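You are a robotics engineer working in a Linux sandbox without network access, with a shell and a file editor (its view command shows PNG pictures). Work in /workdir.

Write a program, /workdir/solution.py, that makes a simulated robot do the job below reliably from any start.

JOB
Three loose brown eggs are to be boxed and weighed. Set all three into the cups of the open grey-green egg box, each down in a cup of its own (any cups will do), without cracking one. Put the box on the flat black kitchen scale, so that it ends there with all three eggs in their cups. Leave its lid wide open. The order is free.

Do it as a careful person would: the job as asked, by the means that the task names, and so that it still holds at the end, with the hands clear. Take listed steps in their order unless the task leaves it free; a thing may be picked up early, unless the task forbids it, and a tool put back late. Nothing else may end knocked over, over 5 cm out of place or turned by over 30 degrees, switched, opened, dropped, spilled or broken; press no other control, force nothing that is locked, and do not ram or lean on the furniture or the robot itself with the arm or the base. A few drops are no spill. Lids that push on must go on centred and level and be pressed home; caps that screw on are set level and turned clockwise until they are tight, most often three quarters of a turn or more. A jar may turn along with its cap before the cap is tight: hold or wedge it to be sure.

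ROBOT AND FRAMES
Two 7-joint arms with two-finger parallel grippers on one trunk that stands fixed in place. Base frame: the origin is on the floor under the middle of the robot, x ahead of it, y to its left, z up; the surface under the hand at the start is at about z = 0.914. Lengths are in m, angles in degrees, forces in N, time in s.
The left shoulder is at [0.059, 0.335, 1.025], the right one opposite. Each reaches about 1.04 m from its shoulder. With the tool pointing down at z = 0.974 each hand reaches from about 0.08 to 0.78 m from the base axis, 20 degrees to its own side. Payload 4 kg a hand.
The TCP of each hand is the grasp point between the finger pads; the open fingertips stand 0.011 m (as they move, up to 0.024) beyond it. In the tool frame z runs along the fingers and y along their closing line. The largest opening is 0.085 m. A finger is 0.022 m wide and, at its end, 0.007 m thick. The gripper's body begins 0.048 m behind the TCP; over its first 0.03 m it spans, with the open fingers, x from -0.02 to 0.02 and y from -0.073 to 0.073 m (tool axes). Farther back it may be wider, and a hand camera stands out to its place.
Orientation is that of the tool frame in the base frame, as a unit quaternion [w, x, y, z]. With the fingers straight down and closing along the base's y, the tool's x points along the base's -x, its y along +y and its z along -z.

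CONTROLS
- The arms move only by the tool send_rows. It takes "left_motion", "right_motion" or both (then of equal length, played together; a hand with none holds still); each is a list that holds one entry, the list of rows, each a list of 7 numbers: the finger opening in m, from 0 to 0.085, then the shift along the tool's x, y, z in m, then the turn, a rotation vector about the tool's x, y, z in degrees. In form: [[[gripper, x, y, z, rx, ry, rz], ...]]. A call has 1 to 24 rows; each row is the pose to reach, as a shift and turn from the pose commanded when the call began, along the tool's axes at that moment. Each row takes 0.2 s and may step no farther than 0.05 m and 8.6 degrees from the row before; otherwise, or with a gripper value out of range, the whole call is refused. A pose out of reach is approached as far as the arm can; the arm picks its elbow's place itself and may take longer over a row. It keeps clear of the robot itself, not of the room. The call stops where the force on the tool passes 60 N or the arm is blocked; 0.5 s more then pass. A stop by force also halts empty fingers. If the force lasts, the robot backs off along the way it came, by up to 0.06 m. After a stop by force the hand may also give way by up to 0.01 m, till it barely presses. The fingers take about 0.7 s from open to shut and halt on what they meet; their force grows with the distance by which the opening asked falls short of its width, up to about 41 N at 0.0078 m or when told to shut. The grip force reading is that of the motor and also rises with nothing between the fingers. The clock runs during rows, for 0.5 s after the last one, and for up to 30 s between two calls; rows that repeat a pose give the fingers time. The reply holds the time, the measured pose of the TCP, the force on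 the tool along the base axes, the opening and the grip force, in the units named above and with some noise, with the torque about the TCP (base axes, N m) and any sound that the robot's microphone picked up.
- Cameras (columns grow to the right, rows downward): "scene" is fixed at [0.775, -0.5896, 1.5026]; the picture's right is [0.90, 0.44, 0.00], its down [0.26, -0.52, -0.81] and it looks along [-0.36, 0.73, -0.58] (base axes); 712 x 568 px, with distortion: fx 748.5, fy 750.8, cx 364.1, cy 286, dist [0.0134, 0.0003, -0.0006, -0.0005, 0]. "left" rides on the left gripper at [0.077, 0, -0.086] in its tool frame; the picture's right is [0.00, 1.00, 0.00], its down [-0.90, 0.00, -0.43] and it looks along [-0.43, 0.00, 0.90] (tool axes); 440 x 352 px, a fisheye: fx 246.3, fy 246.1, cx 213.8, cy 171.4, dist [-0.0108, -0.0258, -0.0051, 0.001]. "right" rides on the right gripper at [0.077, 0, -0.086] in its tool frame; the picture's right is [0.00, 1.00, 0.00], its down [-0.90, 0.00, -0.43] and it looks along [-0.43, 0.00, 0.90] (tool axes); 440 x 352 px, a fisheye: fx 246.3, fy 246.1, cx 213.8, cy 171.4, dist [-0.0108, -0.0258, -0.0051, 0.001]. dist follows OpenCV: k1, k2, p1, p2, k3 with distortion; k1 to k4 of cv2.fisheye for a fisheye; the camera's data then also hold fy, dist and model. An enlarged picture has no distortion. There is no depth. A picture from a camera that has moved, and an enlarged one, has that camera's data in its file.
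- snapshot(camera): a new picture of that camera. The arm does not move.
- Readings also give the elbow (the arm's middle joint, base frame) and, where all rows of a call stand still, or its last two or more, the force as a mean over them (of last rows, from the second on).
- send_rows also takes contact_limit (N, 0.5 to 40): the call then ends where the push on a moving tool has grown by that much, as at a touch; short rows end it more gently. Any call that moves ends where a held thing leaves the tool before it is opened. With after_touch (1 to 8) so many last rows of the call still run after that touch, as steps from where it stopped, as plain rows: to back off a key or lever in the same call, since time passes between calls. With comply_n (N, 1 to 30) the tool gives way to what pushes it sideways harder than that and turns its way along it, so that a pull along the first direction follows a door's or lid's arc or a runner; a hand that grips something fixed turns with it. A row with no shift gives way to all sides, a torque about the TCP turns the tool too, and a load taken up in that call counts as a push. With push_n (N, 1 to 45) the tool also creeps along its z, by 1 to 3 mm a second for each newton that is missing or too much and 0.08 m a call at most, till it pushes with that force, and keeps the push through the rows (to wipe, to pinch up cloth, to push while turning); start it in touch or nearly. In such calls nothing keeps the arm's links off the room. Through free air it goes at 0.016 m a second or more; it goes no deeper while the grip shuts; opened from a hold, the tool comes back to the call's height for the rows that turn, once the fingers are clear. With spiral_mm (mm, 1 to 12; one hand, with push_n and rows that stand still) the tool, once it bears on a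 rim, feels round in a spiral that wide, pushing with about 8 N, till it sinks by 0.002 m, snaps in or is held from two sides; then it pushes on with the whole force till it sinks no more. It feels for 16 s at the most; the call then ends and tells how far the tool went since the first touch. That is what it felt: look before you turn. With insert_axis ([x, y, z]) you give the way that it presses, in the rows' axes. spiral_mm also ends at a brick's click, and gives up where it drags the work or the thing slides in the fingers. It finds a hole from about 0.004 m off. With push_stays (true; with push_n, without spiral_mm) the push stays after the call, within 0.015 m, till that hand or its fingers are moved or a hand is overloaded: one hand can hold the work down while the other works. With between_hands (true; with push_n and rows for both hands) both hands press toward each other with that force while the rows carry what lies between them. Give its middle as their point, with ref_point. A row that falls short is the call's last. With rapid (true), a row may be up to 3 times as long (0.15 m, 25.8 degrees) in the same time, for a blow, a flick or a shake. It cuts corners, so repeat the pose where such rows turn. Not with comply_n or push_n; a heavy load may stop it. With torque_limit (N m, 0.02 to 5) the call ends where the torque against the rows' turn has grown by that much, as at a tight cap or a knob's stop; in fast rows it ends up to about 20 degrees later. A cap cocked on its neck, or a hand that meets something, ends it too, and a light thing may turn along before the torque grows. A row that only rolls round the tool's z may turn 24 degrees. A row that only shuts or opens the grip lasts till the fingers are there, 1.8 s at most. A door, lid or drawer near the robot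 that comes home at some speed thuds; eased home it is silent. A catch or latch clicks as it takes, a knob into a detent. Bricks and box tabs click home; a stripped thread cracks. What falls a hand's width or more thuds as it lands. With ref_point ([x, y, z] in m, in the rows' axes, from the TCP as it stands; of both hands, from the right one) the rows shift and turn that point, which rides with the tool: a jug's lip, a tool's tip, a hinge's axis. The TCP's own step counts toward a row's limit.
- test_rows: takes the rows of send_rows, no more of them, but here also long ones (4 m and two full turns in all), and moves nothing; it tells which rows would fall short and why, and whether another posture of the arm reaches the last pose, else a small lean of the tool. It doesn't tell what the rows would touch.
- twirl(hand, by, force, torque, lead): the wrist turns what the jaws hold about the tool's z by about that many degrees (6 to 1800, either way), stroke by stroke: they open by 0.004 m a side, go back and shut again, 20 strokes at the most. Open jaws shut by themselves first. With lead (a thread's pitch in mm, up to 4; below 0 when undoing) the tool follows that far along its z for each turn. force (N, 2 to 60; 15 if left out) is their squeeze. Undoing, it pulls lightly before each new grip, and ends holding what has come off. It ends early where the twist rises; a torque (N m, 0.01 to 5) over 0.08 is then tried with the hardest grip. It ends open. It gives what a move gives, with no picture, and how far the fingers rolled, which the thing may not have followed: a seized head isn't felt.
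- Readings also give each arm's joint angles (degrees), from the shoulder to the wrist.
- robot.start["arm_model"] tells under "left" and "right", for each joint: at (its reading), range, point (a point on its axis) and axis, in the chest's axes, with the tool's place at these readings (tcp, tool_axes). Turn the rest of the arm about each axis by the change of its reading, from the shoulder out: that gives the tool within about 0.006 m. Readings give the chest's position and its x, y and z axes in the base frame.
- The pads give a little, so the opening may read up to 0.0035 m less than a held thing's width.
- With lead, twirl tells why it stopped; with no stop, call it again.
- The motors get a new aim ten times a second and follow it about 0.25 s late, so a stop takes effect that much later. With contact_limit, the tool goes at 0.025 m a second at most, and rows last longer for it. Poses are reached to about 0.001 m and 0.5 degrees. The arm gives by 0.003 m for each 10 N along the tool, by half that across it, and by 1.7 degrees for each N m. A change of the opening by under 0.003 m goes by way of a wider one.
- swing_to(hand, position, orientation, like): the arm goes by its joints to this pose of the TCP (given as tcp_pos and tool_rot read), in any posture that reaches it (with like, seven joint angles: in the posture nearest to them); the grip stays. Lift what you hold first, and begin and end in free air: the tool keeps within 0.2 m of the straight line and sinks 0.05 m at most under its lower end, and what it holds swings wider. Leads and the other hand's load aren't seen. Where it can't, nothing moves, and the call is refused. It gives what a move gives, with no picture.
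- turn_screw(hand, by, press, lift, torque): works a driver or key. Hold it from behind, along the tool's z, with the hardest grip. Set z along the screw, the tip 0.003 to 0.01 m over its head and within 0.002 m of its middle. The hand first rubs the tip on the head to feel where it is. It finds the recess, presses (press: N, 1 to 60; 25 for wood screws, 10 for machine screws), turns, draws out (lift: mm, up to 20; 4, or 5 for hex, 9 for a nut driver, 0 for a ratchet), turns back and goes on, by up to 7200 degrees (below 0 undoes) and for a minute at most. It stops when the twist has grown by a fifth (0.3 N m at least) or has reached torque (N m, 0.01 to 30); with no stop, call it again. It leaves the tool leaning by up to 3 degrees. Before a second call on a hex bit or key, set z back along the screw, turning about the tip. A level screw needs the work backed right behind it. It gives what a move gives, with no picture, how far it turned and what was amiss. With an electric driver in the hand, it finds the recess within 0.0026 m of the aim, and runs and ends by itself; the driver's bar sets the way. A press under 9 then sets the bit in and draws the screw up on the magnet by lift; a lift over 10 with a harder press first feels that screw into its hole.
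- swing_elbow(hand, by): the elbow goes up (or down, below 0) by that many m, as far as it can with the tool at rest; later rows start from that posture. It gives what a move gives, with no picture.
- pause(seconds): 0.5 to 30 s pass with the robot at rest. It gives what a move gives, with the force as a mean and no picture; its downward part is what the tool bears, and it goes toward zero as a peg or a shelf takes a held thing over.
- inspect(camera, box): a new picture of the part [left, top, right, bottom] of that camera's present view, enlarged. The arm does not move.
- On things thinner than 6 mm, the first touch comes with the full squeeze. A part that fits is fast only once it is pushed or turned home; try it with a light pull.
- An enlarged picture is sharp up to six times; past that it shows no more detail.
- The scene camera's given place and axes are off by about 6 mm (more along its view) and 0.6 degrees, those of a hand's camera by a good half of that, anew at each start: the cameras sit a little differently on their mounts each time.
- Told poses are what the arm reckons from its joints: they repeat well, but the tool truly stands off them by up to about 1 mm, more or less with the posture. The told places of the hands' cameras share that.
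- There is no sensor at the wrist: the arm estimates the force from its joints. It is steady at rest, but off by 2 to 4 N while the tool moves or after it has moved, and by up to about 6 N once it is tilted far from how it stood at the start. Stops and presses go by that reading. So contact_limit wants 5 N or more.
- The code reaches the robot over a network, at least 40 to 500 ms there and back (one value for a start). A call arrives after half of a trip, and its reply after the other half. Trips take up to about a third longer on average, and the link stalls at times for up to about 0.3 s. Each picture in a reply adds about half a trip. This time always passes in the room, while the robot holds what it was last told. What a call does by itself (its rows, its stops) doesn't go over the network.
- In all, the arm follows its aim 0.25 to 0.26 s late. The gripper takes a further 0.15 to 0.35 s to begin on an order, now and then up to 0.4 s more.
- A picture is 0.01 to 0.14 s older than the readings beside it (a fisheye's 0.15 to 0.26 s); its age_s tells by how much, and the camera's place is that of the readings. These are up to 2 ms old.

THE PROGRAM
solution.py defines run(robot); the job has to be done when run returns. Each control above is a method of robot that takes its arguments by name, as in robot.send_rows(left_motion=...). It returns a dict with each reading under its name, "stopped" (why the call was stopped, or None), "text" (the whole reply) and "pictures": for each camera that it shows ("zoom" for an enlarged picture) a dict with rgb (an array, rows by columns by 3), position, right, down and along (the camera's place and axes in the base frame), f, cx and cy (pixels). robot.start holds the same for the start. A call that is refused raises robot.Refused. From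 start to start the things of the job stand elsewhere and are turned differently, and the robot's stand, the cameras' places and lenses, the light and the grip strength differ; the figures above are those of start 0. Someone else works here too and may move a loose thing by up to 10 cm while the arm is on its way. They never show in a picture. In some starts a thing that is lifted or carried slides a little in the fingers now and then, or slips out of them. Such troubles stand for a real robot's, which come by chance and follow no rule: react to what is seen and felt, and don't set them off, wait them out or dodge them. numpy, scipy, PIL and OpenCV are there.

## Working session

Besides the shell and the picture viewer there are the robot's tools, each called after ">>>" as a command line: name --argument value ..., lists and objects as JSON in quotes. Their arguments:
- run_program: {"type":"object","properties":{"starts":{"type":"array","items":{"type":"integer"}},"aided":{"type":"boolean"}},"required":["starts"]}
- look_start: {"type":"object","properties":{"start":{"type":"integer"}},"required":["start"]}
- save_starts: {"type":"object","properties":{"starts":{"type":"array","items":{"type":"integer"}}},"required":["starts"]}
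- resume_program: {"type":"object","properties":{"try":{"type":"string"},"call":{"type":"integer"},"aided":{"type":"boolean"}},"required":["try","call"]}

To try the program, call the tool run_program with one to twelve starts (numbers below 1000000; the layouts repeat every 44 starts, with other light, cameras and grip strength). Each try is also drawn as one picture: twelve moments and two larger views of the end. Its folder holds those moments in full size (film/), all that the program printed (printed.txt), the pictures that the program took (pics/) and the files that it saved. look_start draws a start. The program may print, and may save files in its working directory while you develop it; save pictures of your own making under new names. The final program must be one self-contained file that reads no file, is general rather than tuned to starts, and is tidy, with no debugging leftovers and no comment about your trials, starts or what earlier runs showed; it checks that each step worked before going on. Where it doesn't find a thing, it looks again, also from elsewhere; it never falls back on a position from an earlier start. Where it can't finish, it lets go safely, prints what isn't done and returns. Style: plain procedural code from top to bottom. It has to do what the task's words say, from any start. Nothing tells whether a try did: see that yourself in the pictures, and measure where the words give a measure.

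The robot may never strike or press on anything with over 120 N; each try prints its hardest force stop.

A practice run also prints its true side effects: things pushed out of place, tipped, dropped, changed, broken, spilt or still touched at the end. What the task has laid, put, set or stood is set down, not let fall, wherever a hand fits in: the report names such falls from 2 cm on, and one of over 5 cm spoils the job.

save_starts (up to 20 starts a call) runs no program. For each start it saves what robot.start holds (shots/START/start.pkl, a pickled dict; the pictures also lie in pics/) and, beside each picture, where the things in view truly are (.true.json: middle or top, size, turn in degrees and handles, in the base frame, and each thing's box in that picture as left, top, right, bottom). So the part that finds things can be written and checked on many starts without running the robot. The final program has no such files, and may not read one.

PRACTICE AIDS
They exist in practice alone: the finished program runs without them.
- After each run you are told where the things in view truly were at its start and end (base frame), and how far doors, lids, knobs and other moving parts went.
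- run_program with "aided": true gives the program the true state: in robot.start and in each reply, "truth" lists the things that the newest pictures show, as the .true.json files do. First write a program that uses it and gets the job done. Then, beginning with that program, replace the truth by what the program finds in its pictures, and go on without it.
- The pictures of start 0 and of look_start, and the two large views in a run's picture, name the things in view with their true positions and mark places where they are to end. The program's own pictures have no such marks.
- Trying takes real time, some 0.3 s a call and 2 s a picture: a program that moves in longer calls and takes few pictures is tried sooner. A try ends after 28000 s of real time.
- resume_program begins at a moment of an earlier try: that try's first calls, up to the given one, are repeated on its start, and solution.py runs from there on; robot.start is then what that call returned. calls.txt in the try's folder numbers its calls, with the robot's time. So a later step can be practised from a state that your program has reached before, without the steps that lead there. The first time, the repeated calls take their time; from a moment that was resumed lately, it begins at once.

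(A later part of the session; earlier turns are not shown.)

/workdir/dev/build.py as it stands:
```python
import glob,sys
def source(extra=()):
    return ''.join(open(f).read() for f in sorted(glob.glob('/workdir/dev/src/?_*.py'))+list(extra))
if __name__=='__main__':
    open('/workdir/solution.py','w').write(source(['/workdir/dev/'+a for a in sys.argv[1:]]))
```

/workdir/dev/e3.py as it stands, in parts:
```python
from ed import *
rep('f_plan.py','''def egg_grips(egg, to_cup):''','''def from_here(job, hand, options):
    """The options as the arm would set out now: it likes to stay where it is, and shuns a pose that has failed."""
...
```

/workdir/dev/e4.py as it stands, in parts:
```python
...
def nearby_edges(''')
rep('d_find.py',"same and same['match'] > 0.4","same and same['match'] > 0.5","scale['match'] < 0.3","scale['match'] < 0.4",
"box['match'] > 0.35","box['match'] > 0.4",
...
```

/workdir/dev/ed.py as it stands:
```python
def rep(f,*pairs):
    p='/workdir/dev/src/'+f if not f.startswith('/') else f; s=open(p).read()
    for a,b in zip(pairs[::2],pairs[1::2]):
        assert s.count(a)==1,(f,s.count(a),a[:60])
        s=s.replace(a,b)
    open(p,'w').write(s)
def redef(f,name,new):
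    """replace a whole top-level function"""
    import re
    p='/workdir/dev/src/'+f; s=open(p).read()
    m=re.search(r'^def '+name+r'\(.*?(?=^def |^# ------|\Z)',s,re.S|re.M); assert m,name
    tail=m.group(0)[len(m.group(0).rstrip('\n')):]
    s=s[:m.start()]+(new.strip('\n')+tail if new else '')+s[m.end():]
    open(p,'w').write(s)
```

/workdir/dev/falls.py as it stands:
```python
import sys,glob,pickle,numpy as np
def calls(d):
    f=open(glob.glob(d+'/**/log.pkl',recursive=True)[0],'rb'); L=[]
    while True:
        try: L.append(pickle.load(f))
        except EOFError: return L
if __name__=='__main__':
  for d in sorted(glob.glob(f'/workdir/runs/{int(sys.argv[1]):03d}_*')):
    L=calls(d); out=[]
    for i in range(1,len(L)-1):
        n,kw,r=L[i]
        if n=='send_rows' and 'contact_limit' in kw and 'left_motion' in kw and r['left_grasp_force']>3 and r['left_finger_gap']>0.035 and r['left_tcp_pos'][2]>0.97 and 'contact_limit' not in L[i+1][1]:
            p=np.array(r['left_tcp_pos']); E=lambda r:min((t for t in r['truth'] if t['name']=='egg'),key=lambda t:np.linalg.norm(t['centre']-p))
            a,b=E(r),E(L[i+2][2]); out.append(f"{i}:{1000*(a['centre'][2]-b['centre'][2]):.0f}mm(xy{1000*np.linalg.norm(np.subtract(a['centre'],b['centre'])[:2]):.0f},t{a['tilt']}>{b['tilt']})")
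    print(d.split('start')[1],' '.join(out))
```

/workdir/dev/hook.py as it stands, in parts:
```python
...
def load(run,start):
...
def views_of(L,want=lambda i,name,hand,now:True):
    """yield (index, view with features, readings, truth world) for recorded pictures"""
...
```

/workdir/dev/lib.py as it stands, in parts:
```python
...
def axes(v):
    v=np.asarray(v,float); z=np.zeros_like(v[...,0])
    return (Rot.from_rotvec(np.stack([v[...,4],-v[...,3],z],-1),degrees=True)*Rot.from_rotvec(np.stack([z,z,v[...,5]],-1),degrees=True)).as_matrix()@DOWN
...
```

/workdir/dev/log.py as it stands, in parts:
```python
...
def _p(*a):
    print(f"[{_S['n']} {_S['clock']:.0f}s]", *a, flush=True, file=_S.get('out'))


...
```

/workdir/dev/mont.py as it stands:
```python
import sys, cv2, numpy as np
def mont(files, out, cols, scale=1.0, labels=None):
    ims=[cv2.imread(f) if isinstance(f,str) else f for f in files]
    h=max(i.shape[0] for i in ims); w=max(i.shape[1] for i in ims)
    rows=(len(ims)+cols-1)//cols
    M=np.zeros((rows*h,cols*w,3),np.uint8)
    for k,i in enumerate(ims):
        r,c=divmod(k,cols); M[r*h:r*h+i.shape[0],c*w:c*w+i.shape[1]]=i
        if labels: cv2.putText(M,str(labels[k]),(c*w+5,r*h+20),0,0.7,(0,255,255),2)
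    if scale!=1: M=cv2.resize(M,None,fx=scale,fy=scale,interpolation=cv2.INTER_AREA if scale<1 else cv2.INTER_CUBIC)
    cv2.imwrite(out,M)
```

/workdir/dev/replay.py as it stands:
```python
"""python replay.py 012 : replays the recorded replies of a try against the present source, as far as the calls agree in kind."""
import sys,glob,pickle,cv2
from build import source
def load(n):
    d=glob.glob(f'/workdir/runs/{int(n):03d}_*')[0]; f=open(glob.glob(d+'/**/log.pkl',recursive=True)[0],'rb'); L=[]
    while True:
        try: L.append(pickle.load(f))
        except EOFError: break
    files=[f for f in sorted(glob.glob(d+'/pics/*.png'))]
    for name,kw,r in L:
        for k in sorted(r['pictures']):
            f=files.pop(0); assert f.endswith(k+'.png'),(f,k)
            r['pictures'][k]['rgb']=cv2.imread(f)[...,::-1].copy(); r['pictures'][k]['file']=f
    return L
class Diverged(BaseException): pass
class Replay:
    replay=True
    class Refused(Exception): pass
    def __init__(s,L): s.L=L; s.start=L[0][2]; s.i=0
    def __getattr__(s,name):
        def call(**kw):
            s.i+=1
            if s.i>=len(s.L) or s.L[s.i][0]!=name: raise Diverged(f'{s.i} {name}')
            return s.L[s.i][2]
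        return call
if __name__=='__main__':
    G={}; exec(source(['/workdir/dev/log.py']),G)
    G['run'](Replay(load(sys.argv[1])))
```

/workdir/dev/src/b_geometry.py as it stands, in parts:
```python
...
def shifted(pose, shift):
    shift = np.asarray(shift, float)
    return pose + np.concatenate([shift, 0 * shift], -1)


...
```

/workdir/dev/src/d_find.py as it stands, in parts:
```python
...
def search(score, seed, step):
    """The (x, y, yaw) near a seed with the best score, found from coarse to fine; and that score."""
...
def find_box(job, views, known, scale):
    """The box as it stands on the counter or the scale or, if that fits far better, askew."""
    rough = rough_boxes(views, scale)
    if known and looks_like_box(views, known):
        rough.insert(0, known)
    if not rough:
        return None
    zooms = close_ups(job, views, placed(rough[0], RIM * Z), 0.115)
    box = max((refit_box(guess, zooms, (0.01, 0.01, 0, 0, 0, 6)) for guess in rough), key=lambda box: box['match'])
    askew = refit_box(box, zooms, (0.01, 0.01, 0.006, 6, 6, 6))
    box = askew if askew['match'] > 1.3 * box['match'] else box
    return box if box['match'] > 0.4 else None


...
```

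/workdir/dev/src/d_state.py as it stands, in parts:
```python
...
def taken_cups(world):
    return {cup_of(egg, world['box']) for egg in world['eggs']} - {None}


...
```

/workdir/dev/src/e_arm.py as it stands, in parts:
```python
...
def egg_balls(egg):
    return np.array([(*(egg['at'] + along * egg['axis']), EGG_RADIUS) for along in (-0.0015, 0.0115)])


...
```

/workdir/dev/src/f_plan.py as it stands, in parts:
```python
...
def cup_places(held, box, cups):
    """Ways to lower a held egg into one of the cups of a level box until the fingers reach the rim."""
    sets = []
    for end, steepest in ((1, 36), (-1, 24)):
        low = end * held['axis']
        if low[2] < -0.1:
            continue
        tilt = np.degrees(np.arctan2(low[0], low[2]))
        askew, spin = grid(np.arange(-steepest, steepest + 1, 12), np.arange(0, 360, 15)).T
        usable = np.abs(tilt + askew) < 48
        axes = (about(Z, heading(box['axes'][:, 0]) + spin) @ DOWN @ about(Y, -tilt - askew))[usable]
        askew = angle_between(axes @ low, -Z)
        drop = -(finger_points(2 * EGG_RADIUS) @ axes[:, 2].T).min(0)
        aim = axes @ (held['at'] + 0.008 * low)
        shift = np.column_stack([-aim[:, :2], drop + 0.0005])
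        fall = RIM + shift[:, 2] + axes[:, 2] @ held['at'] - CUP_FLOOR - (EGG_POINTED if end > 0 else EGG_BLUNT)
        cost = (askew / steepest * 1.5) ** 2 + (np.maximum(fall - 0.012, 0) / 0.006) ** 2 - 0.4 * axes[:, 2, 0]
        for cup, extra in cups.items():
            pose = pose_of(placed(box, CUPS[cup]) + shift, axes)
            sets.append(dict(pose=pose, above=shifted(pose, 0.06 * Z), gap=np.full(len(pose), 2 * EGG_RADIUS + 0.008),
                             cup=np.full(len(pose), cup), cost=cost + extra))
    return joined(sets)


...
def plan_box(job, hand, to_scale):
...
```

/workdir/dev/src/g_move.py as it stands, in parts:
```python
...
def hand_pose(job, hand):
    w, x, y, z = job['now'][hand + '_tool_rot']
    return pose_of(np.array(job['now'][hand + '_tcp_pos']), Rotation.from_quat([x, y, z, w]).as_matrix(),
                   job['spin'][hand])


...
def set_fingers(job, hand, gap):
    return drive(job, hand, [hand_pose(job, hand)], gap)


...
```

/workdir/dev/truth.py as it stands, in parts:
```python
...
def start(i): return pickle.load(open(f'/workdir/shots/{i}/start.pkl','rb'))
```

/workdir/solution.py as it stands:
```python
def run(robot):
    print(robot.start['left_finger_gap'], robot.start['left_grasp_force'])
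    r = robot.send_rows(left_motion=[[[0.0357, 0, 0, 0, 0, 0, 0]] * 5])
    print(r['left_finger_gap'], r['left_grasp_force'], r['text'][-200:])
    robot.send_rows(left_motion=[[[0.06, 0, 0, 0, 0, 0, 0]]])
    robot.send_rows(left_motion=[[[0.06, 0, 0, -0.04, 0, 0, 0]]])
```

```bash
cd /workdir/dev; cat > e5.py <<'E'
from ed import *
rep('f_plan.py',"""        cost = (askew / steepest * 1.5) ** 2 + (np.maximum(fall - 0.012, 0) / 0.006) ** 2 - 0.4 * axes[:, 2, 0]
""","""        cost = ((askew / steepest * 1.5) ** 2 + np.interp(fall, (0.012, 0.018, 0.024, 0.04), (0, 1, 6, 20))
                - 0.4 * axes[:, 2, 0])
""")
rep('d_find.py',"askew['match'] > 1.3 * box['match']","askew['match'] > 1.25 * box['match']")
E
python e5.py; python build.py log.py; (OMP_NUM_THREADS=1 python plantest.py $(seq 0 21) > p1.txt & OMP_NUM_THREADS=1 python plantest.py $(seq 22 43) > p2.txt; wait); cat p1.txt p2.txt | grep -E "STUCK|l[6-9]\.|l1[0-9]\.|Erl" | cut -c1-200; rm sets.pkl
```

```text
3 n3 Bl1.9(18/13,0s)l8y75 El7.2(28/38,0s) El4.0(10/10,1s) Err1.1(10/10,1s) El3.1(36/37,0s)
6 n3 Brr1.6(0/6,0s)l16y-30 Bl2.6(0/16,0s)l16y0 El7.4(20/44,0s) El3.9(10/10,0s) Err0.5(0/0,1s) El3.2(36/46,0s)
15 n3 Bl4.5(24/18,0s)l8y120 El2.7(28/43,0s) El4.0(10/10,1s) Erl4.7(20/20,1s) El2.3(28/47,0s)
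22 n3 Bl5.7(16/22,0s)l32y-0 El6.4(10/42,0s) El4.0(10/10,0s) Err0.6(0/0,1s) El3.3(36/37,0s)
26 n3 Bl6.5(16/22,0s)l32y-15 El1.9(36/42,0s) El2.6(36/46,0s) El4.8(20/20,0s)
28 n3 Bl2.4(29/24,0s)l24y45 El2.8(36/34,0s) El6.7(20/45,0s) HOME! El5.1(20/20,0s)
40 n3 Brr6.0(16/22,0s)l32y-30 Bl2.1(0/16,0s)l16y0 El4.0(10/10,1s) Err0.7(0/0,1s) El2.9(36/37,0s) El8.6(10/42,1s)
```

>>> run_program --starts '[68,69,70,71,72,73,74,75,76,77,78,79]' --aided true

```text
start 68: the program ran to its end; ended at 283 s after 151 calls; force stops 0; side effects: none; picture: runs/017_start68/film.png
truly, at the start (base frame, m): egg middle [0.532, -0.126, 0.933], turned 125.0 degrees; egg box middle [0.734, -0.148, 0.943], turned -135.0 degrees; egg middle [0.364, 0.088, 0.941], turned 87.0 degrees; egg middle [0.455, -0.518, 0.933], turned 135.0 degrees; kitchen scale pan top [0.723, 0.18, 0.932], turned -90.0 degrees; tea towel middle [0.449, 0.26, 0.917], its own corners [[0.354, 0.122, 0.915], [0.36, 0.121, 0.917], [0.36, 0.131, 0.918], [0.357, 0.132, 0.919]], 26% lying open; kitchen scale tare button middle [0.619, 0.125, 0.933], slid to -0.0 (shut 0.0, open 0.002); kitchen scale middle [0.705, 0.18, 0.923], turned -90.0 degrees
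truly, at the end (base frame, m): egg middle [0.706, 0.237, 0.963], turned -116.0 degrees; egg box middle [0.719, 0.182, 0.949], turned -105.0 degrees; egg middle [0.682, 0.139, 0.963], turned 109.0 degrees; egg middle [0.731, 0.126, 0.963], turned 131.0 degrees; kitchen scale pan top [0.723, 0.18, 0.932], turned -90.0 degrees; tea towel middle [0.449, 0.26, 0.917], its own corners [[0.354, 0.122, 0.915], [0.36, 0.121, 0.917], [0.36, 0.131, 0.918], [0.357, 0.132, 0.919]], 26% lying open; kitchen scale tare button middle [0.619, 0.125, 0.933], slid to -0.0 (shut 0.0, open 0.002)
truly, parts that move: kitchen scale tare button slides from 0 (shut) to 2 (open) mm: -0 at the start, -0 to -0 on the way, -0 at the end; egg box lid turns from 0 (shut) to 150 (open) degrees: 150 at the start, 150 to 150 on the way, 150 at the end; dial turns from 0 (shut) to 355 (open) degrees: 0 at the start, 0 to 0 on the way, 0 at the end; tomato ketchup bottle flip lid turns from 0 (shut) to 150 (open) degrees: -0 at the start, -0 to -0 on the way, -0 at the end
The box is on the scale with all three eggs in their cups.

start 69: the program ran to its end; ended at 247 s after 126 calls; force stops 0; side effects: none; picture: runs/017_start69/film.png
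truly, at the start (base frame, m): egg middle [0.811, 0.077, 0.933], turned 167.0 degrees; egg box middle [0.473, -0.208, 0.943], turned -51.0 degrees; egg middle [0.435, -0.066, 0.941], turned 41.0 degrees; egg middle [0.545, -0.47, 0.933], turned 157.0 degrees; kitchen scale pan top [0.773, 0.23, 0.932], turned -90.0 degrees; kitchen scale tare button middle [0.669, 0.175, 0.933], slid to -0.0 (shut 0.0, open 0.002); egg box lid middle [0.561, -0.136, 0.935], turned to 150.0 degrees (shut 0.0, open 150.0); tea towel middle [0.499, 0.31, 0.917], its own corners [[0.404, 0.172, 0.915], [0.41, 0.171, 0.917], [0.41, 0.181, 0.918], [0.407, 0.182, 0.919]], 26% lying open; kitchen scale middle [0.755, 0.23, 0.923], turned -90.0 degrees
truly, at the end (base frame, m): egg middle [0.726, 0.259, 0.963], turned -105.0 degrees; egg box middle [0.772, 0.23, 0.949], turned -59.0 degrees; egg middle [0.82, 0.2, 0.963], turned 61.0 degrees; egg middle [0.776, 0.172, 0.963], turned 177.0 degrees; kitchen scale pan top [0.773, 0.23, 0.932], turned -90.0 degrees; tea towel middle [0.499, 0.31, 0.917], its own corners [[0.404, 0.172, 0.915], [0.41, 0.171, 0.917], [0.41, 0.181, 0.918], [0.407, 0.182, 0.919]], 26% lying open
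truly, parts that move: kitchen scale tare button slides from 0 (shut) to 2 (open) mm: -0 at the start, -0 to -0 on the way, -0 at the end; egg box lid turns from 0 (shut) to 150 (open) degrees: 150 at the start, 150 to 150 on the way, 150 at the end; tomato ketchup bottle flip lid turns from 0 (shut) to 150 (open) degrees: -0 at the start, -0 to -0 on the way, -0 at the end
The box is on the scale with all three eggs in their cups.

start 70: the program ran to its end; ended at 230 s after 128 calls; force stops 0; side effects: none; picture: runs/017_start70/film.png
truly, at the start (base frame, m): egg middle [0.529, 0.039, 0.933], turned -9.0 degrees; egg box middle [0.726, -0.07, 0.943], turned -141.0 degrees; egg middle [0.453, 0.117, 0.941], turned 47.0 degrees; egg middle [0.453, -0.299, 0.933], turned 39.0 degrees; kitchen scale pan top [0.723, 0.23, 0.932], turned -90.0 degrees; tea towel middle [0.449, 0.31, 0.917], its own corners [[0.354, 0.172, 0.915], [0.36, 0.171, 0.917], [0.36, 0.181, 0.918], [0.357, 0.182, 0.919]], 26% lying open; kitchen scale tare button middle [0.619, 0.175, 0.933], slid to -0.0 (shut 0.0, open 0.002); kitchen scale middle [0.705, 0.23, 0.923], turned -90.0 degrees
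truly, at the end (base frame, m): egg middle [0.683, 0.19, 0.963], turned 16.0 degrees; egg box middle [0.72, 0.232, 0.949], turned -105.0 degrees; egg middle [0.709, 0.287, 0.963], turned 54.0 degrees; egg middle [0.731, 0.177, 0.962], turned 117.0 degrees; kitchen scale pan top [0.723, 0.23, 0.932], turned -90.0 degrees; tea towel middle [0.449, 0.31, 0.917], its own corners [[0.354, 0.172, 0.915], [0.36, 0.171, 0.917], [0.36, 0.181, 0.918], [0.357, 0.182, 0.919]], 26% lying open; kitchen scale tare button middle [0.619, 0.175, 0.933], slid to -0.0 (shut 0.0, open 0.002)
truly, parts that move: kitchen scale tare button slides from 0 (shut) to 2 (open) mm: -0 at the start, -0 to -0 on the way, -0 at the end; egg box lid turns from 0 (shut) to 150 (open) degrees: 150 at the start, 150 to 150 on the way, 150 at the end; tomato ketchup bottle flip lid turns from 0 (shut) to 150 (open) degrees: -0 at the start, -0 to -0 on the way, -0 at the end; dial turns from 0 (shut) to 355 (open) degrees: 0 at the start, 0 to 0 on the way, 0 at the end
The box is on the scale with all three eggs in their cups.

start 71: the program ran to its end; ended at 231 s after 130 calls; force stops 0; side effects: none; picture: runs/017_start71/film.png
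truly, at the start (base frame, m): egg middle [0.667, 0.077, 0.933], turned 76.0 degrees; egg box middle [0.754, -0.178, 0.943], turned -139.0 degrees; egg middle [0.411, -0.01, 0.941], turned 123.0 degrees; egg middle [0.63, -0.351, 0.933], turned -127.0 degrees; kitchen scale pan top [0.773, 0.23, 0.932], turned -90.0 degrees; trivet middle [0.54, 0.62, 0.923], turned -90.0 degrees; tea towel middle [0.499, 0.31, 0.917], its own corners [[0.404, 0.172, 0.915], [0.41, 0.171, 0.917], [0.41, 0.181, 0.918], [0.407, 0.183, 0.919]], 26% lying open
truly, at the end (base frame, m): egg middle [0.741, 0.181, 0.963], turned -17.0 degrees; egg box middle [0.765, 0.233, 0.949], turned -89.0 degrees; egg middle [0.791, 0.234, 0.963], turned 132.0 degrees; egg middle [0.739, 0.281, 0.963], turned 89.0 degrees; kitchen scale pan top [0.773, 0.23, 0.932], turned -90.0 degrees; tea towel middle [0.499, 0.31, 0.917], its own corners [[0.404, 0.172, 0.915], [0.41, 0.171, 0.917], [0.41, 0.181, 0.918], [0.407, 0.183, 0.919]], 26% lying open
truly, parts that move: kitchen scale tare button slides from 0 (shut) to 2 (open) mm: -0 at the start, -0 to -0 on the way, -0 at the end; egg box lid turns from 0 (shut) to 150 (open) degrees: 150 at the start, 150 to 150 on the way, 150 at the end; dial turns from 0 (shut) to 355 (open) degrees: 0 at the start, 0 to 0 on the way, 0 at the end; tomato ketchup bottle flip lid turns from 0 (shut) to 150 (open) degrees: -0 at the start, -0 to -0 on the way, -0 at the end
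The box is on the scale with all three eggs in their cups.

start 72: the program ran to its end; ended at 252 s after 149 calls; force stops 0; side effects: none; picture: runs/017_start72/film.png
truly, at the start (base frame, m): egg middle [0.763, 0.061, 0.933], turned -17.0 degrees; egg box middle [0.665, -0.214, 0.943], turned -3.0 degrees; egg middle [0.486, -0.047, 0.941], turned -113.0 degrees; egg middle [0.476, -0.25, 0.933], turned 93.0 degrees; kitchen scale pan top [0.773, 0.23, 0.932], turned -90.0 degrees; tea towel middle [0.499, 0.31, 0.917], its own corners [[0.404, 0.172, 0.915], [0.41, 0.171, 0.917], [0.41, 0.181, 0.918], [0.407, 0.182, 0.919]], 26% lying open; kitchen scale tare button middle [0.669, 0.175, 0.933], slid to -0.0 (shut 0.0, open 0.002)
truly, at the end (base frame, m): egg middle [0.76, 0.285, 0.963], turned 16.0 degrees; egg box middle [0.763, 0.227, 0.949], turned -60.0 degrees; egg middle [0.715, 0.26, 0.963], turned -91.0 degrees; egg middle [0.767, 0.172, 0.963], turned -180.0 degrees; kitchen scale pan top [0.773, 0.23, 0.932], turned -90.0 degrees; tea towel middle [0.499, 0.31, 0.917], its own corners [[0.404, 0.172, 0.915], [0.41, 0.171, 0.917], [0.41, 0.181, 0.918], [0.407, 0.182, 0.919]], 26% lying open
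truly, parts that move: kitchen scale tare button slides from 0 (shut) to 2 (open) mm: -0 at the start, -0 to -0 on the way, -0 at the end; egg box lid turns from 0 (shut) to 150 (open) degrees: 150 at the start, 150 to 150 on the way, 150 at the end; dial turns from 0 (shut) to 355 (open) degrees: 0 at the start, 0 to 0 on the way, 0 at the end
The box is on the scale with all three eggs in their cups.

start 73: the program ran to its end; ended at 204 s after 115 calls; force stops 0; side effects: none; picture: runs/017_start73/film.png
truly, at the start (base frame, m): egg middle [0.701, 0.121, 0.934], turned 143.0 degrees; egg box middle [0.675, -0.119, 0.943], turned -54.0 degrees; egg middle [0.439, -0.097, 0.941], turned 24.0 degrees; egg middle [0.447, -0.147, 0.933], turned -51.0 degrees; kitchen scale pan top [0.773, 0.23, 0.932], turned -90.0 degrees; tea towel middle [0.499, 0.31, 0.917], its own corners [[0.404, 0.172, 0.915], [0.41, 0.171, 0.917], [0.41, 0.181, 0.918], [0.407, 0.183, 0.919]], 26% lying open; kitchen scale tare button middle [0.669, 0.175, 0.933], slid to -0.0 (shut 0.0, open 0.002); kitchen scale middle [0.755, 0.23, 0.923], turned -90.0 degrees; egg box lid middle [0.767, -0.053, 0.935], turned to 150.0 degrees (shut 0.0, open 150.0)
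truly, at the end (base frame, m): egg middle [0.721, 0.264, 0.963], turned -91.0 degrees; egg box middle [0.767, 0.232, 0.949], turned -60.0 degrees; egg middle [0.813, 0.2, 0.963], turned 89.0 degrees; egg middle [0.77, 0.176, 0.963], turned 179.0 degrees; kitchen scale pan top [0.773, 0.23, 0.932], turned -90.0 degrees; tea towel middle [0.499, 0.31, 0.917], its own corners [[0.404, 0.172, 0.915], [0.41, 0.171, 0.917], [0.41, 0.181, 0.918], [0.407, 0.183, 0.919]], 26% lying open
truly, parts that move: kitchen scale tare button slides from 0 (shut) to 2 (open) mm: -0 at the start, -0 to -0 on the way, -0 at the end; egg box lid turns from 0 (shut) to 150 (open) degrees: 150 at the start, 150 to 150 on the way, 150 at the end; dial turns from 0 (shut) to 355 (open) degrees: 0 at the start, 0 to 0 on the way, 0 at the end; tomato ketchup bottle flip lid turns from 0 (shut) to 150 (open) degrees: -0 at the start, -0 to -0 on the way, -0 at the end
The box is on the scale with all three eggs in their cups.

start 74: the program ran to its end; ended at 220 s after 154 calls; force stops 0; side effects: none; picture: runs/017_start74/film.png
truly, at the start (base frame, m): egg middle [0.75, 0.057, 0.933], turned 63.0 degrees; egg box middle [0.719, -0.122, 0.942], turned -1.0 degrees; egg middle [0.542, -0.064, 0.941], turned 90.0 degrees; egg middle [0.388, -0.203, 0.933], turned 53.0 degrees; kitchen scale pan top [0.723, 0.28, 0.932], turned -90.0 degrees; tea towel middle [0.449, 0.36, 0.917], its own corners [[0.354, 0.222, 0.915], [0.36, 0.221, 0.917], [0.36, 0.231, 0.918], [0.357, 0.232, 0.919]], 26% lying open; kitchen scale tare button middle [0.619, 0.225, 0.933], slid to -0.0 (shut 0.0, open 0.002)
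truly, at the end (base frame, m): egg middle [0.726, 0.222, 0.963], turned -3.0 degrees; egg box middle [0.722, 0.28, 0.949], turned -60.0 degrees; egg middle [0.675, 0.311, 0.963], turned 128.0 degrees; egg middle [0.719, 0.337, 0.963], turned -156.0 degrees; kitchen scale pan top [0.723, 0.28, 0.932], turned -90.0 degrees; kitchen scale tare button middle [0.619, 0.225, 0.933], slid to -0.0 (shut 0.0, open 0.002)
truly, parts that move: kitchen scale tare button slides from 0 (shut) to 2 (open) mm: -0 at the start, -0 to -0 on the way, -0 at the end; egg box lid turns from 0 (shut) to 150 (open) degrees: 150 at the start, 150 to 150 on the way, 150 at the end; dial turns from 0 (shut) to 355 (open) degrees: 0 at the start, 0 to 0 on the way, 0 at the end; tomato ketchup bottle flip lid turns from 0 (shut) to 150 (open) degrees: -0 at the start, -0 to -0 on the way, -0 at the end
The box is on the scale with all three eggs in their cups.

start 75: the program ran to its end; ended at 169 s after 109 calls; force stops 0; side effects: none; picture: runs/017_start75/film.png
truly, at the start (base frame, m): egg middle [0.45, 0.133, 0.933], turned 14.0 degrees; egg box middle [0.668, -0.079, 0.943], turned 118.0 degrees; egg middle [0.5, 0.08, 0.941], turned -90.0 degrees; egg middle [0.738, -0.218, 0.933], turned -106.0 degrees; kitchen scale pan top [0.773, 0.28, 0.932], turned -90.0 degrees; tea towel middle [0.499, 0.36, 0.917], its own corners [[0.404, 0.222, 0.915], [0.41, 0.221, 0.917], [0.41, 0.231, 0.918], [0.407, 0.232, 0.919]], 26% lying open; egg box lid middle [0.568, -0.132, 0.935], turned to 150.0 degrees (shut 0.0, open 150.0); kitchen scale tare button middle [0.669, 0.225, 0.933], slid to -0.0 (shut 0.0, open 0.002); kitchen scale middle [0.755, 0.28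, 0.923], turned -90.0 degrees
truly, at the end (base frame, m): egg middle [0.716, 0.283, 0.963], turned 4.0 degrees; egg box middle [0.771, 0.285, 0.949], turned -150.0 degrees; egg middle [0.739, 0.239, 0.963], turned -67.0 degrees; egg middle [0.828, 0.291, 0.963], turned 120.0 degrees; kitchen scale pan top [0.773, 0.28, 0.932], turned -90.0 degrees
truly, parts that move: egg box lid turns from 0 (shut) to 150 (open) degrees: 150 at the start, 150 to 150 on the way, 150 at the end; kitchen scale tare button slides from 0 (shut) to 2 (open) mm: -0 at the start, -0 to -0 on the way, -0 at the end; dial turns from 0 (shut) to 355 (open) degrees: 0 at the start, 0 to 0 on the way, 0 at the end
The box is on the scale with all three eggs in their cups.

start 76: the program ran to its end; ended at 242 s after 126 calls; force stops 0; side effects: none; picture: runs/017_start76/film.png
truly, at the start (base frame, m): egg middle [0.426, -0.115, 0.933], turned -117.0 degrees; egg box middle [0.783, -0.165, 0.943], turned 9.0 degrees; egg middle [0.644, 0.109, 0.941], turned 173.0 degrees; egg middle [0.421, -0.387, 0.933], turned 6.0 degrees; kitchen scale pan top [0.723, 0.23, 0.932], turned -90.0 degrees; tea towel middle [0.449, 0.31, 0.917], its own corners [[0.354, 0.172, 0.915], [0.36, 0.171, 0.917], [0.36, 0.181, 0.918], [0.357, 0.183, 0.919]], 26% lying open; kitchen scale tare button middle [0.619, 0.175, 0.933], slid to -0.0 (shut 0.0, open 0.002); skimmer middle [0.765, -0.385, 0.923], turned 1.0 degrees
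truly, at the end (base frame, m): egg middle [0.673, 0.264, 0.962], turned -28.0 degrees; egg box middle [0.721, 0.232, 0.949], turned -60.0 degrees; egg middle [0.766, 0.2, 0.963], turned -139.0 degrees; egg middle [0.724, 0.177, 0.963], turned 179.0 degrees; kitchen scale pan top [0.723, 0.23, 0.932], turned -90.0 degrees; tea towel middle [0.449, 0.31, 0.917], its own corners [[0.354, 0.172, 0.915], [0.36, 0.171, 0.917], [0.36, 0.181, 0.918], [0.357, 0.183, 0.919]], 26% lying open; kitchen scale tare button middle [0.619, 0.175, 0.933], slid to -0.0 (shut 0.0, open 0.002)
truly, parts that move: kitchen scale tare button slides from 0 (shut) to 2 (open) mm: -0 at the start, -0 to -0 on the way, -0 at the end; egg box lid turns from 0 (shut) to 150 (open) degrees: 150 at the start, 150 to 150 on the way, 150 at the end; dial turns from 0 (shut) to 355 (open) degrees: 0 at the start, 0 to 0 on the way, 0 at the end; tomato ketchup bottle flip lid turns from 0 (shut) to 150 (open) degrees: -0 at the start, -0 to -0 on the way, -0 at the end
The box is on the scale with all three eggs in their cups.

start 77: the program ran to its end; ended at 194 s after 108 calls; force stops 0; side effects: none; picture: runs/017_start77/film.png
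truly, at the start (base frame, m): egg middle [0.615, 0.017, 0.94], turned -22.0 degrees; egg box middle [0.741, -0.115, 0.941], turned 33.0 degrees; egg middle [0.418, 0.059, 0.941], turned 99.0 degrees; egg middle [0.42, -0.455, 0.933], turned -131.0 degrees; kitchen scale pan top [0.723, 0.18, 0.932], turned -90.0 degrees; tea towel middle [0.449, 0.26, 0.917], its own corners [[0.354, 0.122, 0.915], [0.36, 0.121, 0.917], [0.36, 0.131, 0.918], [0.357, 0.133, 0.919]], 26% lying open; kitchen scale tare button middle [0.619, 0.125, 0.933], slid to -0.0 (shut 0.0, open 0.002); egg box lid middle [0.678, -0.02, 0.938], turned to 150.0 degrees (shut 0.0, open 150.0); kitchen scale middle [0.705, 0.18, 0.923], turned -90.0 degrees
truly, at the end (base frame, m): egg middle [0.678, 0.157, 0.963], turned -3.0 degrees; egg box middle [0.727, 0.182, 0.949], turned 0.0 degrees; egg middle [0.676, 0.208, 0.963], turned -66.0 degrees; egg middle [0.778, 0.157, 0.962], turned 101.0 degrees; kitchen scale pan top [0.723, 0.18, 0.932], turned -90.0 degrees; tea towel middle [0.449, 0.26, 0.917], its own corners [[0.354, 0.122, 0.915], [0.36, 0.121, 0.917], [0.36, 0.131, 0.918], [0.357, 0.133, 0.919]], 26% lying open; kitchen scale tare button middle [0.619, 0.125, 0.933], slid to -0.0 (shut 0.0, open 0.002)
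truly, parts that move: kitchen scale tare button slides from 0 (shut) to 2 (open) mm: -0 at the start, -0 to -0 on the way, -0 at the end; egg box lid turns from 0 (shut) to 150 (open) degrees: 150 at the start, 150 to 150 on the way, 150 at the end; tomato ketchup bottle flip lid turns from 0 (shut) to 150 (open) degrees: -0 at the start, -0 to -0 on the way, -0 at the end; dial turns from 0 (shut) to 355 (open) degrees: 0 at the start, 0 to 0 on the way, 0 at the end
The box is on the scale with all three eggs in their cups.

start 78: the program ran to its end; ended at 224 s after 125 calls; force stops 0; side effects: none; picture: runs/017_start78/film.png
truly, at the start (base frame, m): egg middle [0.431, -0.051, 0.933], turned -105.0 degrees; egg box middle [0.603, -0.064, 0.943], turned -50.0 degrees; egg middle [0.367, -0.09, 0.941], turned 84.0 degrees; egg middle [0.608, -0.237, 0.933], turned -8.0 degrees; kitchen scale pan top [0.723, 0.23, 0.932], turned -90.0 degrees; kitchen scale tare button middle [0.619, 0.175, 0.933], slid to -0.0 (shut 0.0, open 0.002); tea towel middle [0.449, 0.31, 0.917], its own corners [[0.354, 0.172, 0.915], [0.36, 0.171, 0.917], [0.36, 0.181, 0.918], [0.357, 0.183, 0.919]], 26% lying open; egg box lid middle [0.689, 0.01, 0.935], turned to 150.0 degrees (shut 0.0, open 150.0); kitchen scale middle [0.705, 0.23, 0.923], turned -90.0 degrees
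truly, at the end (base frame, m): egg middle [0.723, 0.174, 0.962], turned 12.0 degrees; egg box middle [0.72, 0.231, 0.949], turned -60.0 degrees; egg middle [0.673, 0.262, 0.963], turned 139.0 degrees; egg middle [0.715, 0.288, 0.963], turned -166.0 degrees; kitchen scale pan top [0.723, 0.23, 0.932], turned -90.0 degrees; tea towel middle [0.449, 0.31, 0.917], its own corners [[0.354, 0.172, 0.915], [0.36, 0.171, 0.917], [0.36, 0.181, 0.918], [0.357, 0.183, 0.919]], 26% lying open; kitchen scale tare button middle [0.619, 0.175, 0.933], slid to -0.0 (shut 0.0, open 0.002)
truly, parts that move: kitchen scale tare button slides from 0 (shut) to 2 (open) mm: -0 at the start, -0 to -0 on the way, -0 at the end; egg box lid turns from 0 (shut) to 150 (open) degrees: 150 at the start, 150 to 150 on the way, 150 at the end; dial turns from 0 (shut) to 355 (open) degrees: 0 at the start, 0 to 0 on the way, 0 at the end
The box is on the scale with all three eggs in their cups.

start 79: the program ran to its end; ended at 234 s after 126 calls; force stops 0; side effects: none; picture: runs/017_start79/film.png
truly, at the start (base frame, m): egg middle [0.419, -0.029, 0.933], turned -155.0 degrees; egg box middle [0.681, -0.178, 0.943], turned 59.0 degrees; egg middle [0.393, 0.056, 0.941], turned 4.0 degrees; egg middle [0.518, -0.212, 0.933], turned 61.0 degrees; kitchen scale pan top [0.723, 0.23, 0.932], turned -90.0 degrees; tea towel middle [0.449, 0.31, 0.917], its own corners [[0.354, 0.172, 0.915], [0.36, 0.171, 0.917], [0.36, 0.181, 0.918], [0.357, 0.182, 0.919]], 26% lying open; kitchen scale tare button middle [0.619, 0.175, 0.933], slid to -0.0 (shut 0.0, open 0.002); egg box lid middle [0.584, -0.12, 0.935], turned to 150.0 degrees (shut 0.0, open 150.0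); kitchen scale middle [0.705, 0.23, 0.923], turned -90.0 degrees
truly, at the end (base frame, m): egg middle [0.78, 0.236, 0.963], turned -37.0 degrees; egg box middle [0.724, 0.225, 0.949], turned 165.0 degrees; egg middle [0.681, 0.262, 0.963], turned 10.0 degrees; egg middle [0.669, 0.214, 0.962], turned -169.0 degrees; kitchen scale pan top [0.723, 0.23, 0.932], turned -90.0 degrees; tea towel middle [0.449, 0.31, 0.917], its own corners [[0.354, 0.172, 0.915], [0.36, 0.171, 0.917], [0.36, 0.181, 0.918], [0.357, 0.182, 0.919]], 26% lying open; kitchen scale tare button middle [0.619, 0.175, 0.933], slid to -0.0 (shut 0.0, open 0.002)
truly, parts that move: kitchen scale tare button slides from 0 (shut) to 2 (open) mm: -0 at the start, -0 to -0 on the way, -0 at the end; egg box lid turns from 0 (shut) to 150 (open) degrees: 150 at the start, 150 to 150 on the way, 150 at the end; dial turns from 0 (shut) to 355 (open) degrees: 0 at the start, 0 to 0 on the way, 0 at the end; tomato ketchup bottle flip lid turns from 0 (shut) to 150 (open) degrees: -0 at the start, -0 to -0 on the way, -0 at the end
The box is on the scale with all three eggs in their cups.
```

```bash
cd /workdir/dev; python summ.py 17; python falls.py 17 | cut -c1-120
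```

```text
68 |16:Br~2.7 |37:Bl1.5 |58:El2.3 |81:El3.1 |103:Er~0.5 |126:El3.7
69 |16:Bl2.2 |37:El5.7 |59:El5.5 |81:Er~0.7 |103:El2.9
70 |16:Bl6.3 |37:El1.9 |59:El2.9 |81:Er~0.8 |104:El3.2
71 |16:Br~4.4 stop |39:Bl2.2 |60:El2.3 |84:El2.9 |108:El5.4
72 |16:Bl2.3 |37:El3.2 |59:Er~0.6 |81:El2.4 |104:Er~1.2 |126:El2.8
73 |16:Bl2.5 look_at_box-False take_box-None FREE |27:Bl2.7 |48:El4.4 |70:El5.7 |92:El3.3
74 survey42 |42:Bl2.0 |63:El2.4 |86:El2.4 |108:Er~0.9 |131:El3.0
75 |16:Bl2.0 |37:El2.1 |59:El2.7 |83:El4.8
76 |16:Bl4.4 |37:El5.6 |59:El4.6 |81:Er~1.0 |103:El3.1
77 |16:Bl3.7 |39:El2.4 |61:El3.1 |85:El3.5
78 |15:Bl1.3 |36:El3.8 |58:El2.6 |80:Er~1.1 |102:El3.0
79 |16:Bl2.7 |37:El2.6 |59:El2.3 |81:Er~0.7 |104:El3.1
68 73:14mm(xy1,t179>169) 95:18mm(xy2,t5>11) 143:13mm(xy2,t176>169)
69 51:13mm(xy1,t162>169) 73:20mm(xy0,t1>11) 118:11mm(xy4,t174>174)
70 51:13mm(xy2,t167>170) 73:19mm(xy0,t3>2) 119:13mm(xy2,t167>160)
71 75:13mm(xy1,t166>169) 100:12mm(xy1,t164>167) 122:18mm(xy4,t12>7)
72 51:17mm(xy2,t0>16) 96:13mm(xy1,t175>171) 141:13mm(xy3,t178>171)
73 62:12mm(xy3,t178>169) 84:19mm(xy3,t12>17) 107:15mm(xy0,t176>174)
74 78:14mm(xy3,t178>174) 100:14mm(xy1,t2>5) 146:14mm(xy3,t176>172)
75 51:12mm(xy1,t179>177) 75:13mm(xy2,t176>169) 101:17mm(xy2,t7>7)
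76 51:13mm(xy1,t151>157) 73:16mm(xy1,t15>20) 118:12mm(xy1,t177>173)
77 53:14mm(xy1,t167>171) 76:14mm(xy2,t168>160) 100:18mm(xy4,t4>11)
78 50:14mm(xy1,t155>156) 72:19mm(xy0,t2>8) 117:11mm(xy2,t175>171)
79 51:14mm(xy1,t167>168) 73:18mm(xy2,t1>13) 118:14mm(xy2,t164>157)
```

```bash
cd /workdir/dev; head -7 /workdir/runs/017_start74/log.txt | cut -c1-150; cat > v74.py <<'E'
import hook
from hook import *
ims=[]
for run,st in ((17,74),(15,58)):
    L=load(run,st); row=[]
    for i,v,now,w in views_of(L,lambda i,n,h,now:n=='snapshot' and i<42 and now[h+'_tcp_pos'][2]>1.15):
        row.append(v['rgb'][...,::-1]); print(st,i,v['hand'],end='; ')
    ims.append(np.hstack((row+[0*row[0]]*4)[:4]))
cv2.imwrite('a.png',np.vstack(ims))
E
OMP_NUM_THREADS=1 python v74.py
```

```text
[42 32s] survey (7s) None 
     scale [0.707, 0.28, 0.914] y-0 m0.75 err[2, 0, 0]
     box [0.715, -0.132, 0.914] y-2 t16 m0.77 err[-4, -3, -1] y-1 t1
     egg [0.541, -0.066, 0.935] ax[-0.0, -0.0, 1.0] m0.99 err[-1, -2, 0] 2d cup None
     egg [0.39, -0.21, 0.933] ax[-0.6, 0.8, -0.1] m0.98 err[-1, -3, 0] 16d cup None
     egg [0.745, 0.059, 0.933] ax[0.7, -0.7, -0.2] m0.66 err[-1, -2, -1] 16d cup None
[42 32s] next_plan (0s) box left final=True cost 2.0 grip [0.71, -0.12, 0.96, 15.73, -16.05, 180.55] place [0.72, 0.28, 0.97, 4.14, -15.45, 105.0] cup
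74 5 left; 74 7 right; 74 30 left; 74 31 right; 58 5 left; 58 7 right; 58 31 left; 58 32 right; 
```

View /workdir/dev/a.png

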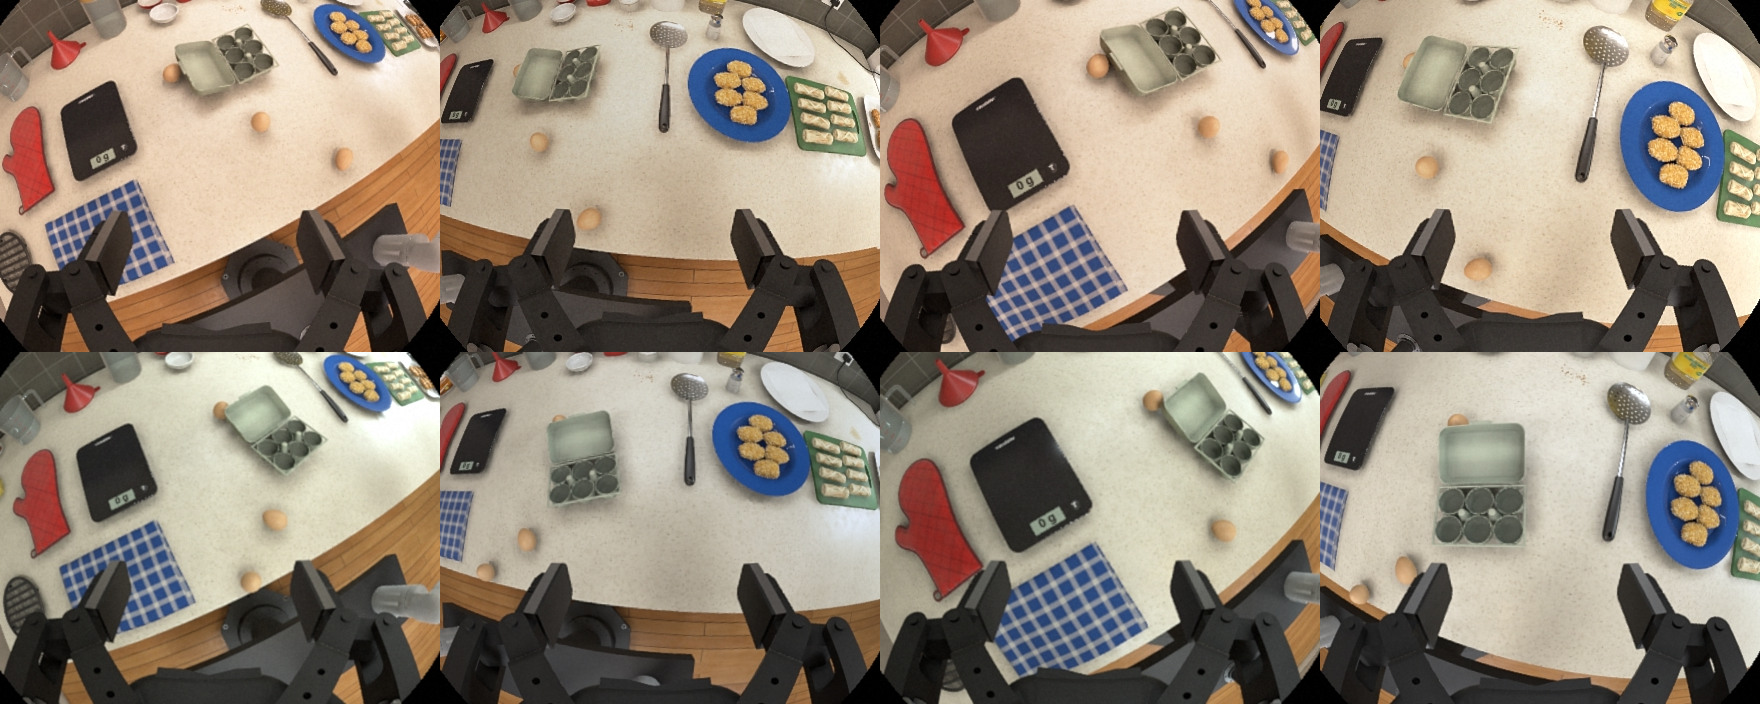

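```bash
cd /workdir/dev; cat > faults.py <<'E'


# ======== development faults
import os as _os, re as _re
_F = dict(done=False, eggs=0)
_m = _re.search(r'start(\d+)', _os.getcwd())
_K = int(_m.group(1)) % 8 if _m else None
_travel, _sed, _sbd, _np_, _rise, _run2 = travel, set_egg_down, set_box_down, next_plan, rise, run


def _drop(job, hand):
    _F['done'] = True; gap = job['gap'][hand]
    set_fingers(job, hand, job['now'][hand + '_finger_gap'] + 0.015); set_fingers(job, hand, gap); _p('FAULT', _K)


def rise(job, hand, height, gap):
    _rise(job, hand, height, gap)
    if _K == 0 and not _F['done'] and 'axis' in job['holding'].get(hand, {}): _drop(job, hand)


def travel(job, hand, goal, gap, world, load=None):
    held = job['holding'].get(hand)
    if held and not _F['done'] and ((_K == 1 and 'axis' in held) or (_K == 2 and 'axes' in held)):
        s = hand_pose(job, hand); _travel(job, hand, s + (0.25 if _K == 1 else 0.55) * (goal - s), gap, world, load); _drop(job, hand); return False
    return _travel(job, hand, goal, gap, world, load)


def set_egg_down(job, hand, place, to_cup):
    _F['eggs'] += to_cup
    if to_cup and not _F['done'] and _K in (3, 5) and _F['eggs'] == 2:
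        box = job['world']['box']; cup = CUPS[place['cup']]
        d = box['axes'] @ (np.array([-0.024 * np.sign(cup[0] + 1e-6), 0, 0.008]) if _K == 3 else np.array([0, 0.11, 0.075]) - cup)
        if _K == 5: travel(job, hand, shifted(place['above'], d), job['gap'][hand], job['world'], egg_balls(job['holding'][hand]))
        go(job, hand, shifted(place['pose'], d), job['gap'][hand]); _drop(job, hand); return False
    return _sed(job, hand, place, to_cup)


def set_box_down(job, hand, place, to_scale):
    if to_scale and not _F['done'] and _K in (4, 6):
        _F['done'] = True; d = (-0.02, -0.04, 0) if _K == 4 else (0, -0.085, 0); _p('FAULT', _K)
        place = dict(place, pose=shifted(place['pose'], d), above=shifted(place['above'], d))
    return _sbd(job, hand, place, to_scale)


def next_plan(job):
    if _K == 7 and not _F['done'] and len(taken_cups(job['world'])) == 2:
        _F['done'] = True; _p('FAULT', _K)
        return plan_box(job, 'left', False) or _np_(job)
    return _np_(job)


def run(robot):
    global _K
    if _K is None: _K = int(abs(robot.start['left_joint angles'][0]) * 10) % 8
    print('fault', _K, _os.getcwd()[-30:])
    _run2(robot)
E
python build.py log.py faults.py; python -c "import ast;ast.parse(open('/workdir/solution.py').read())"
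```

```text
(no output)
```

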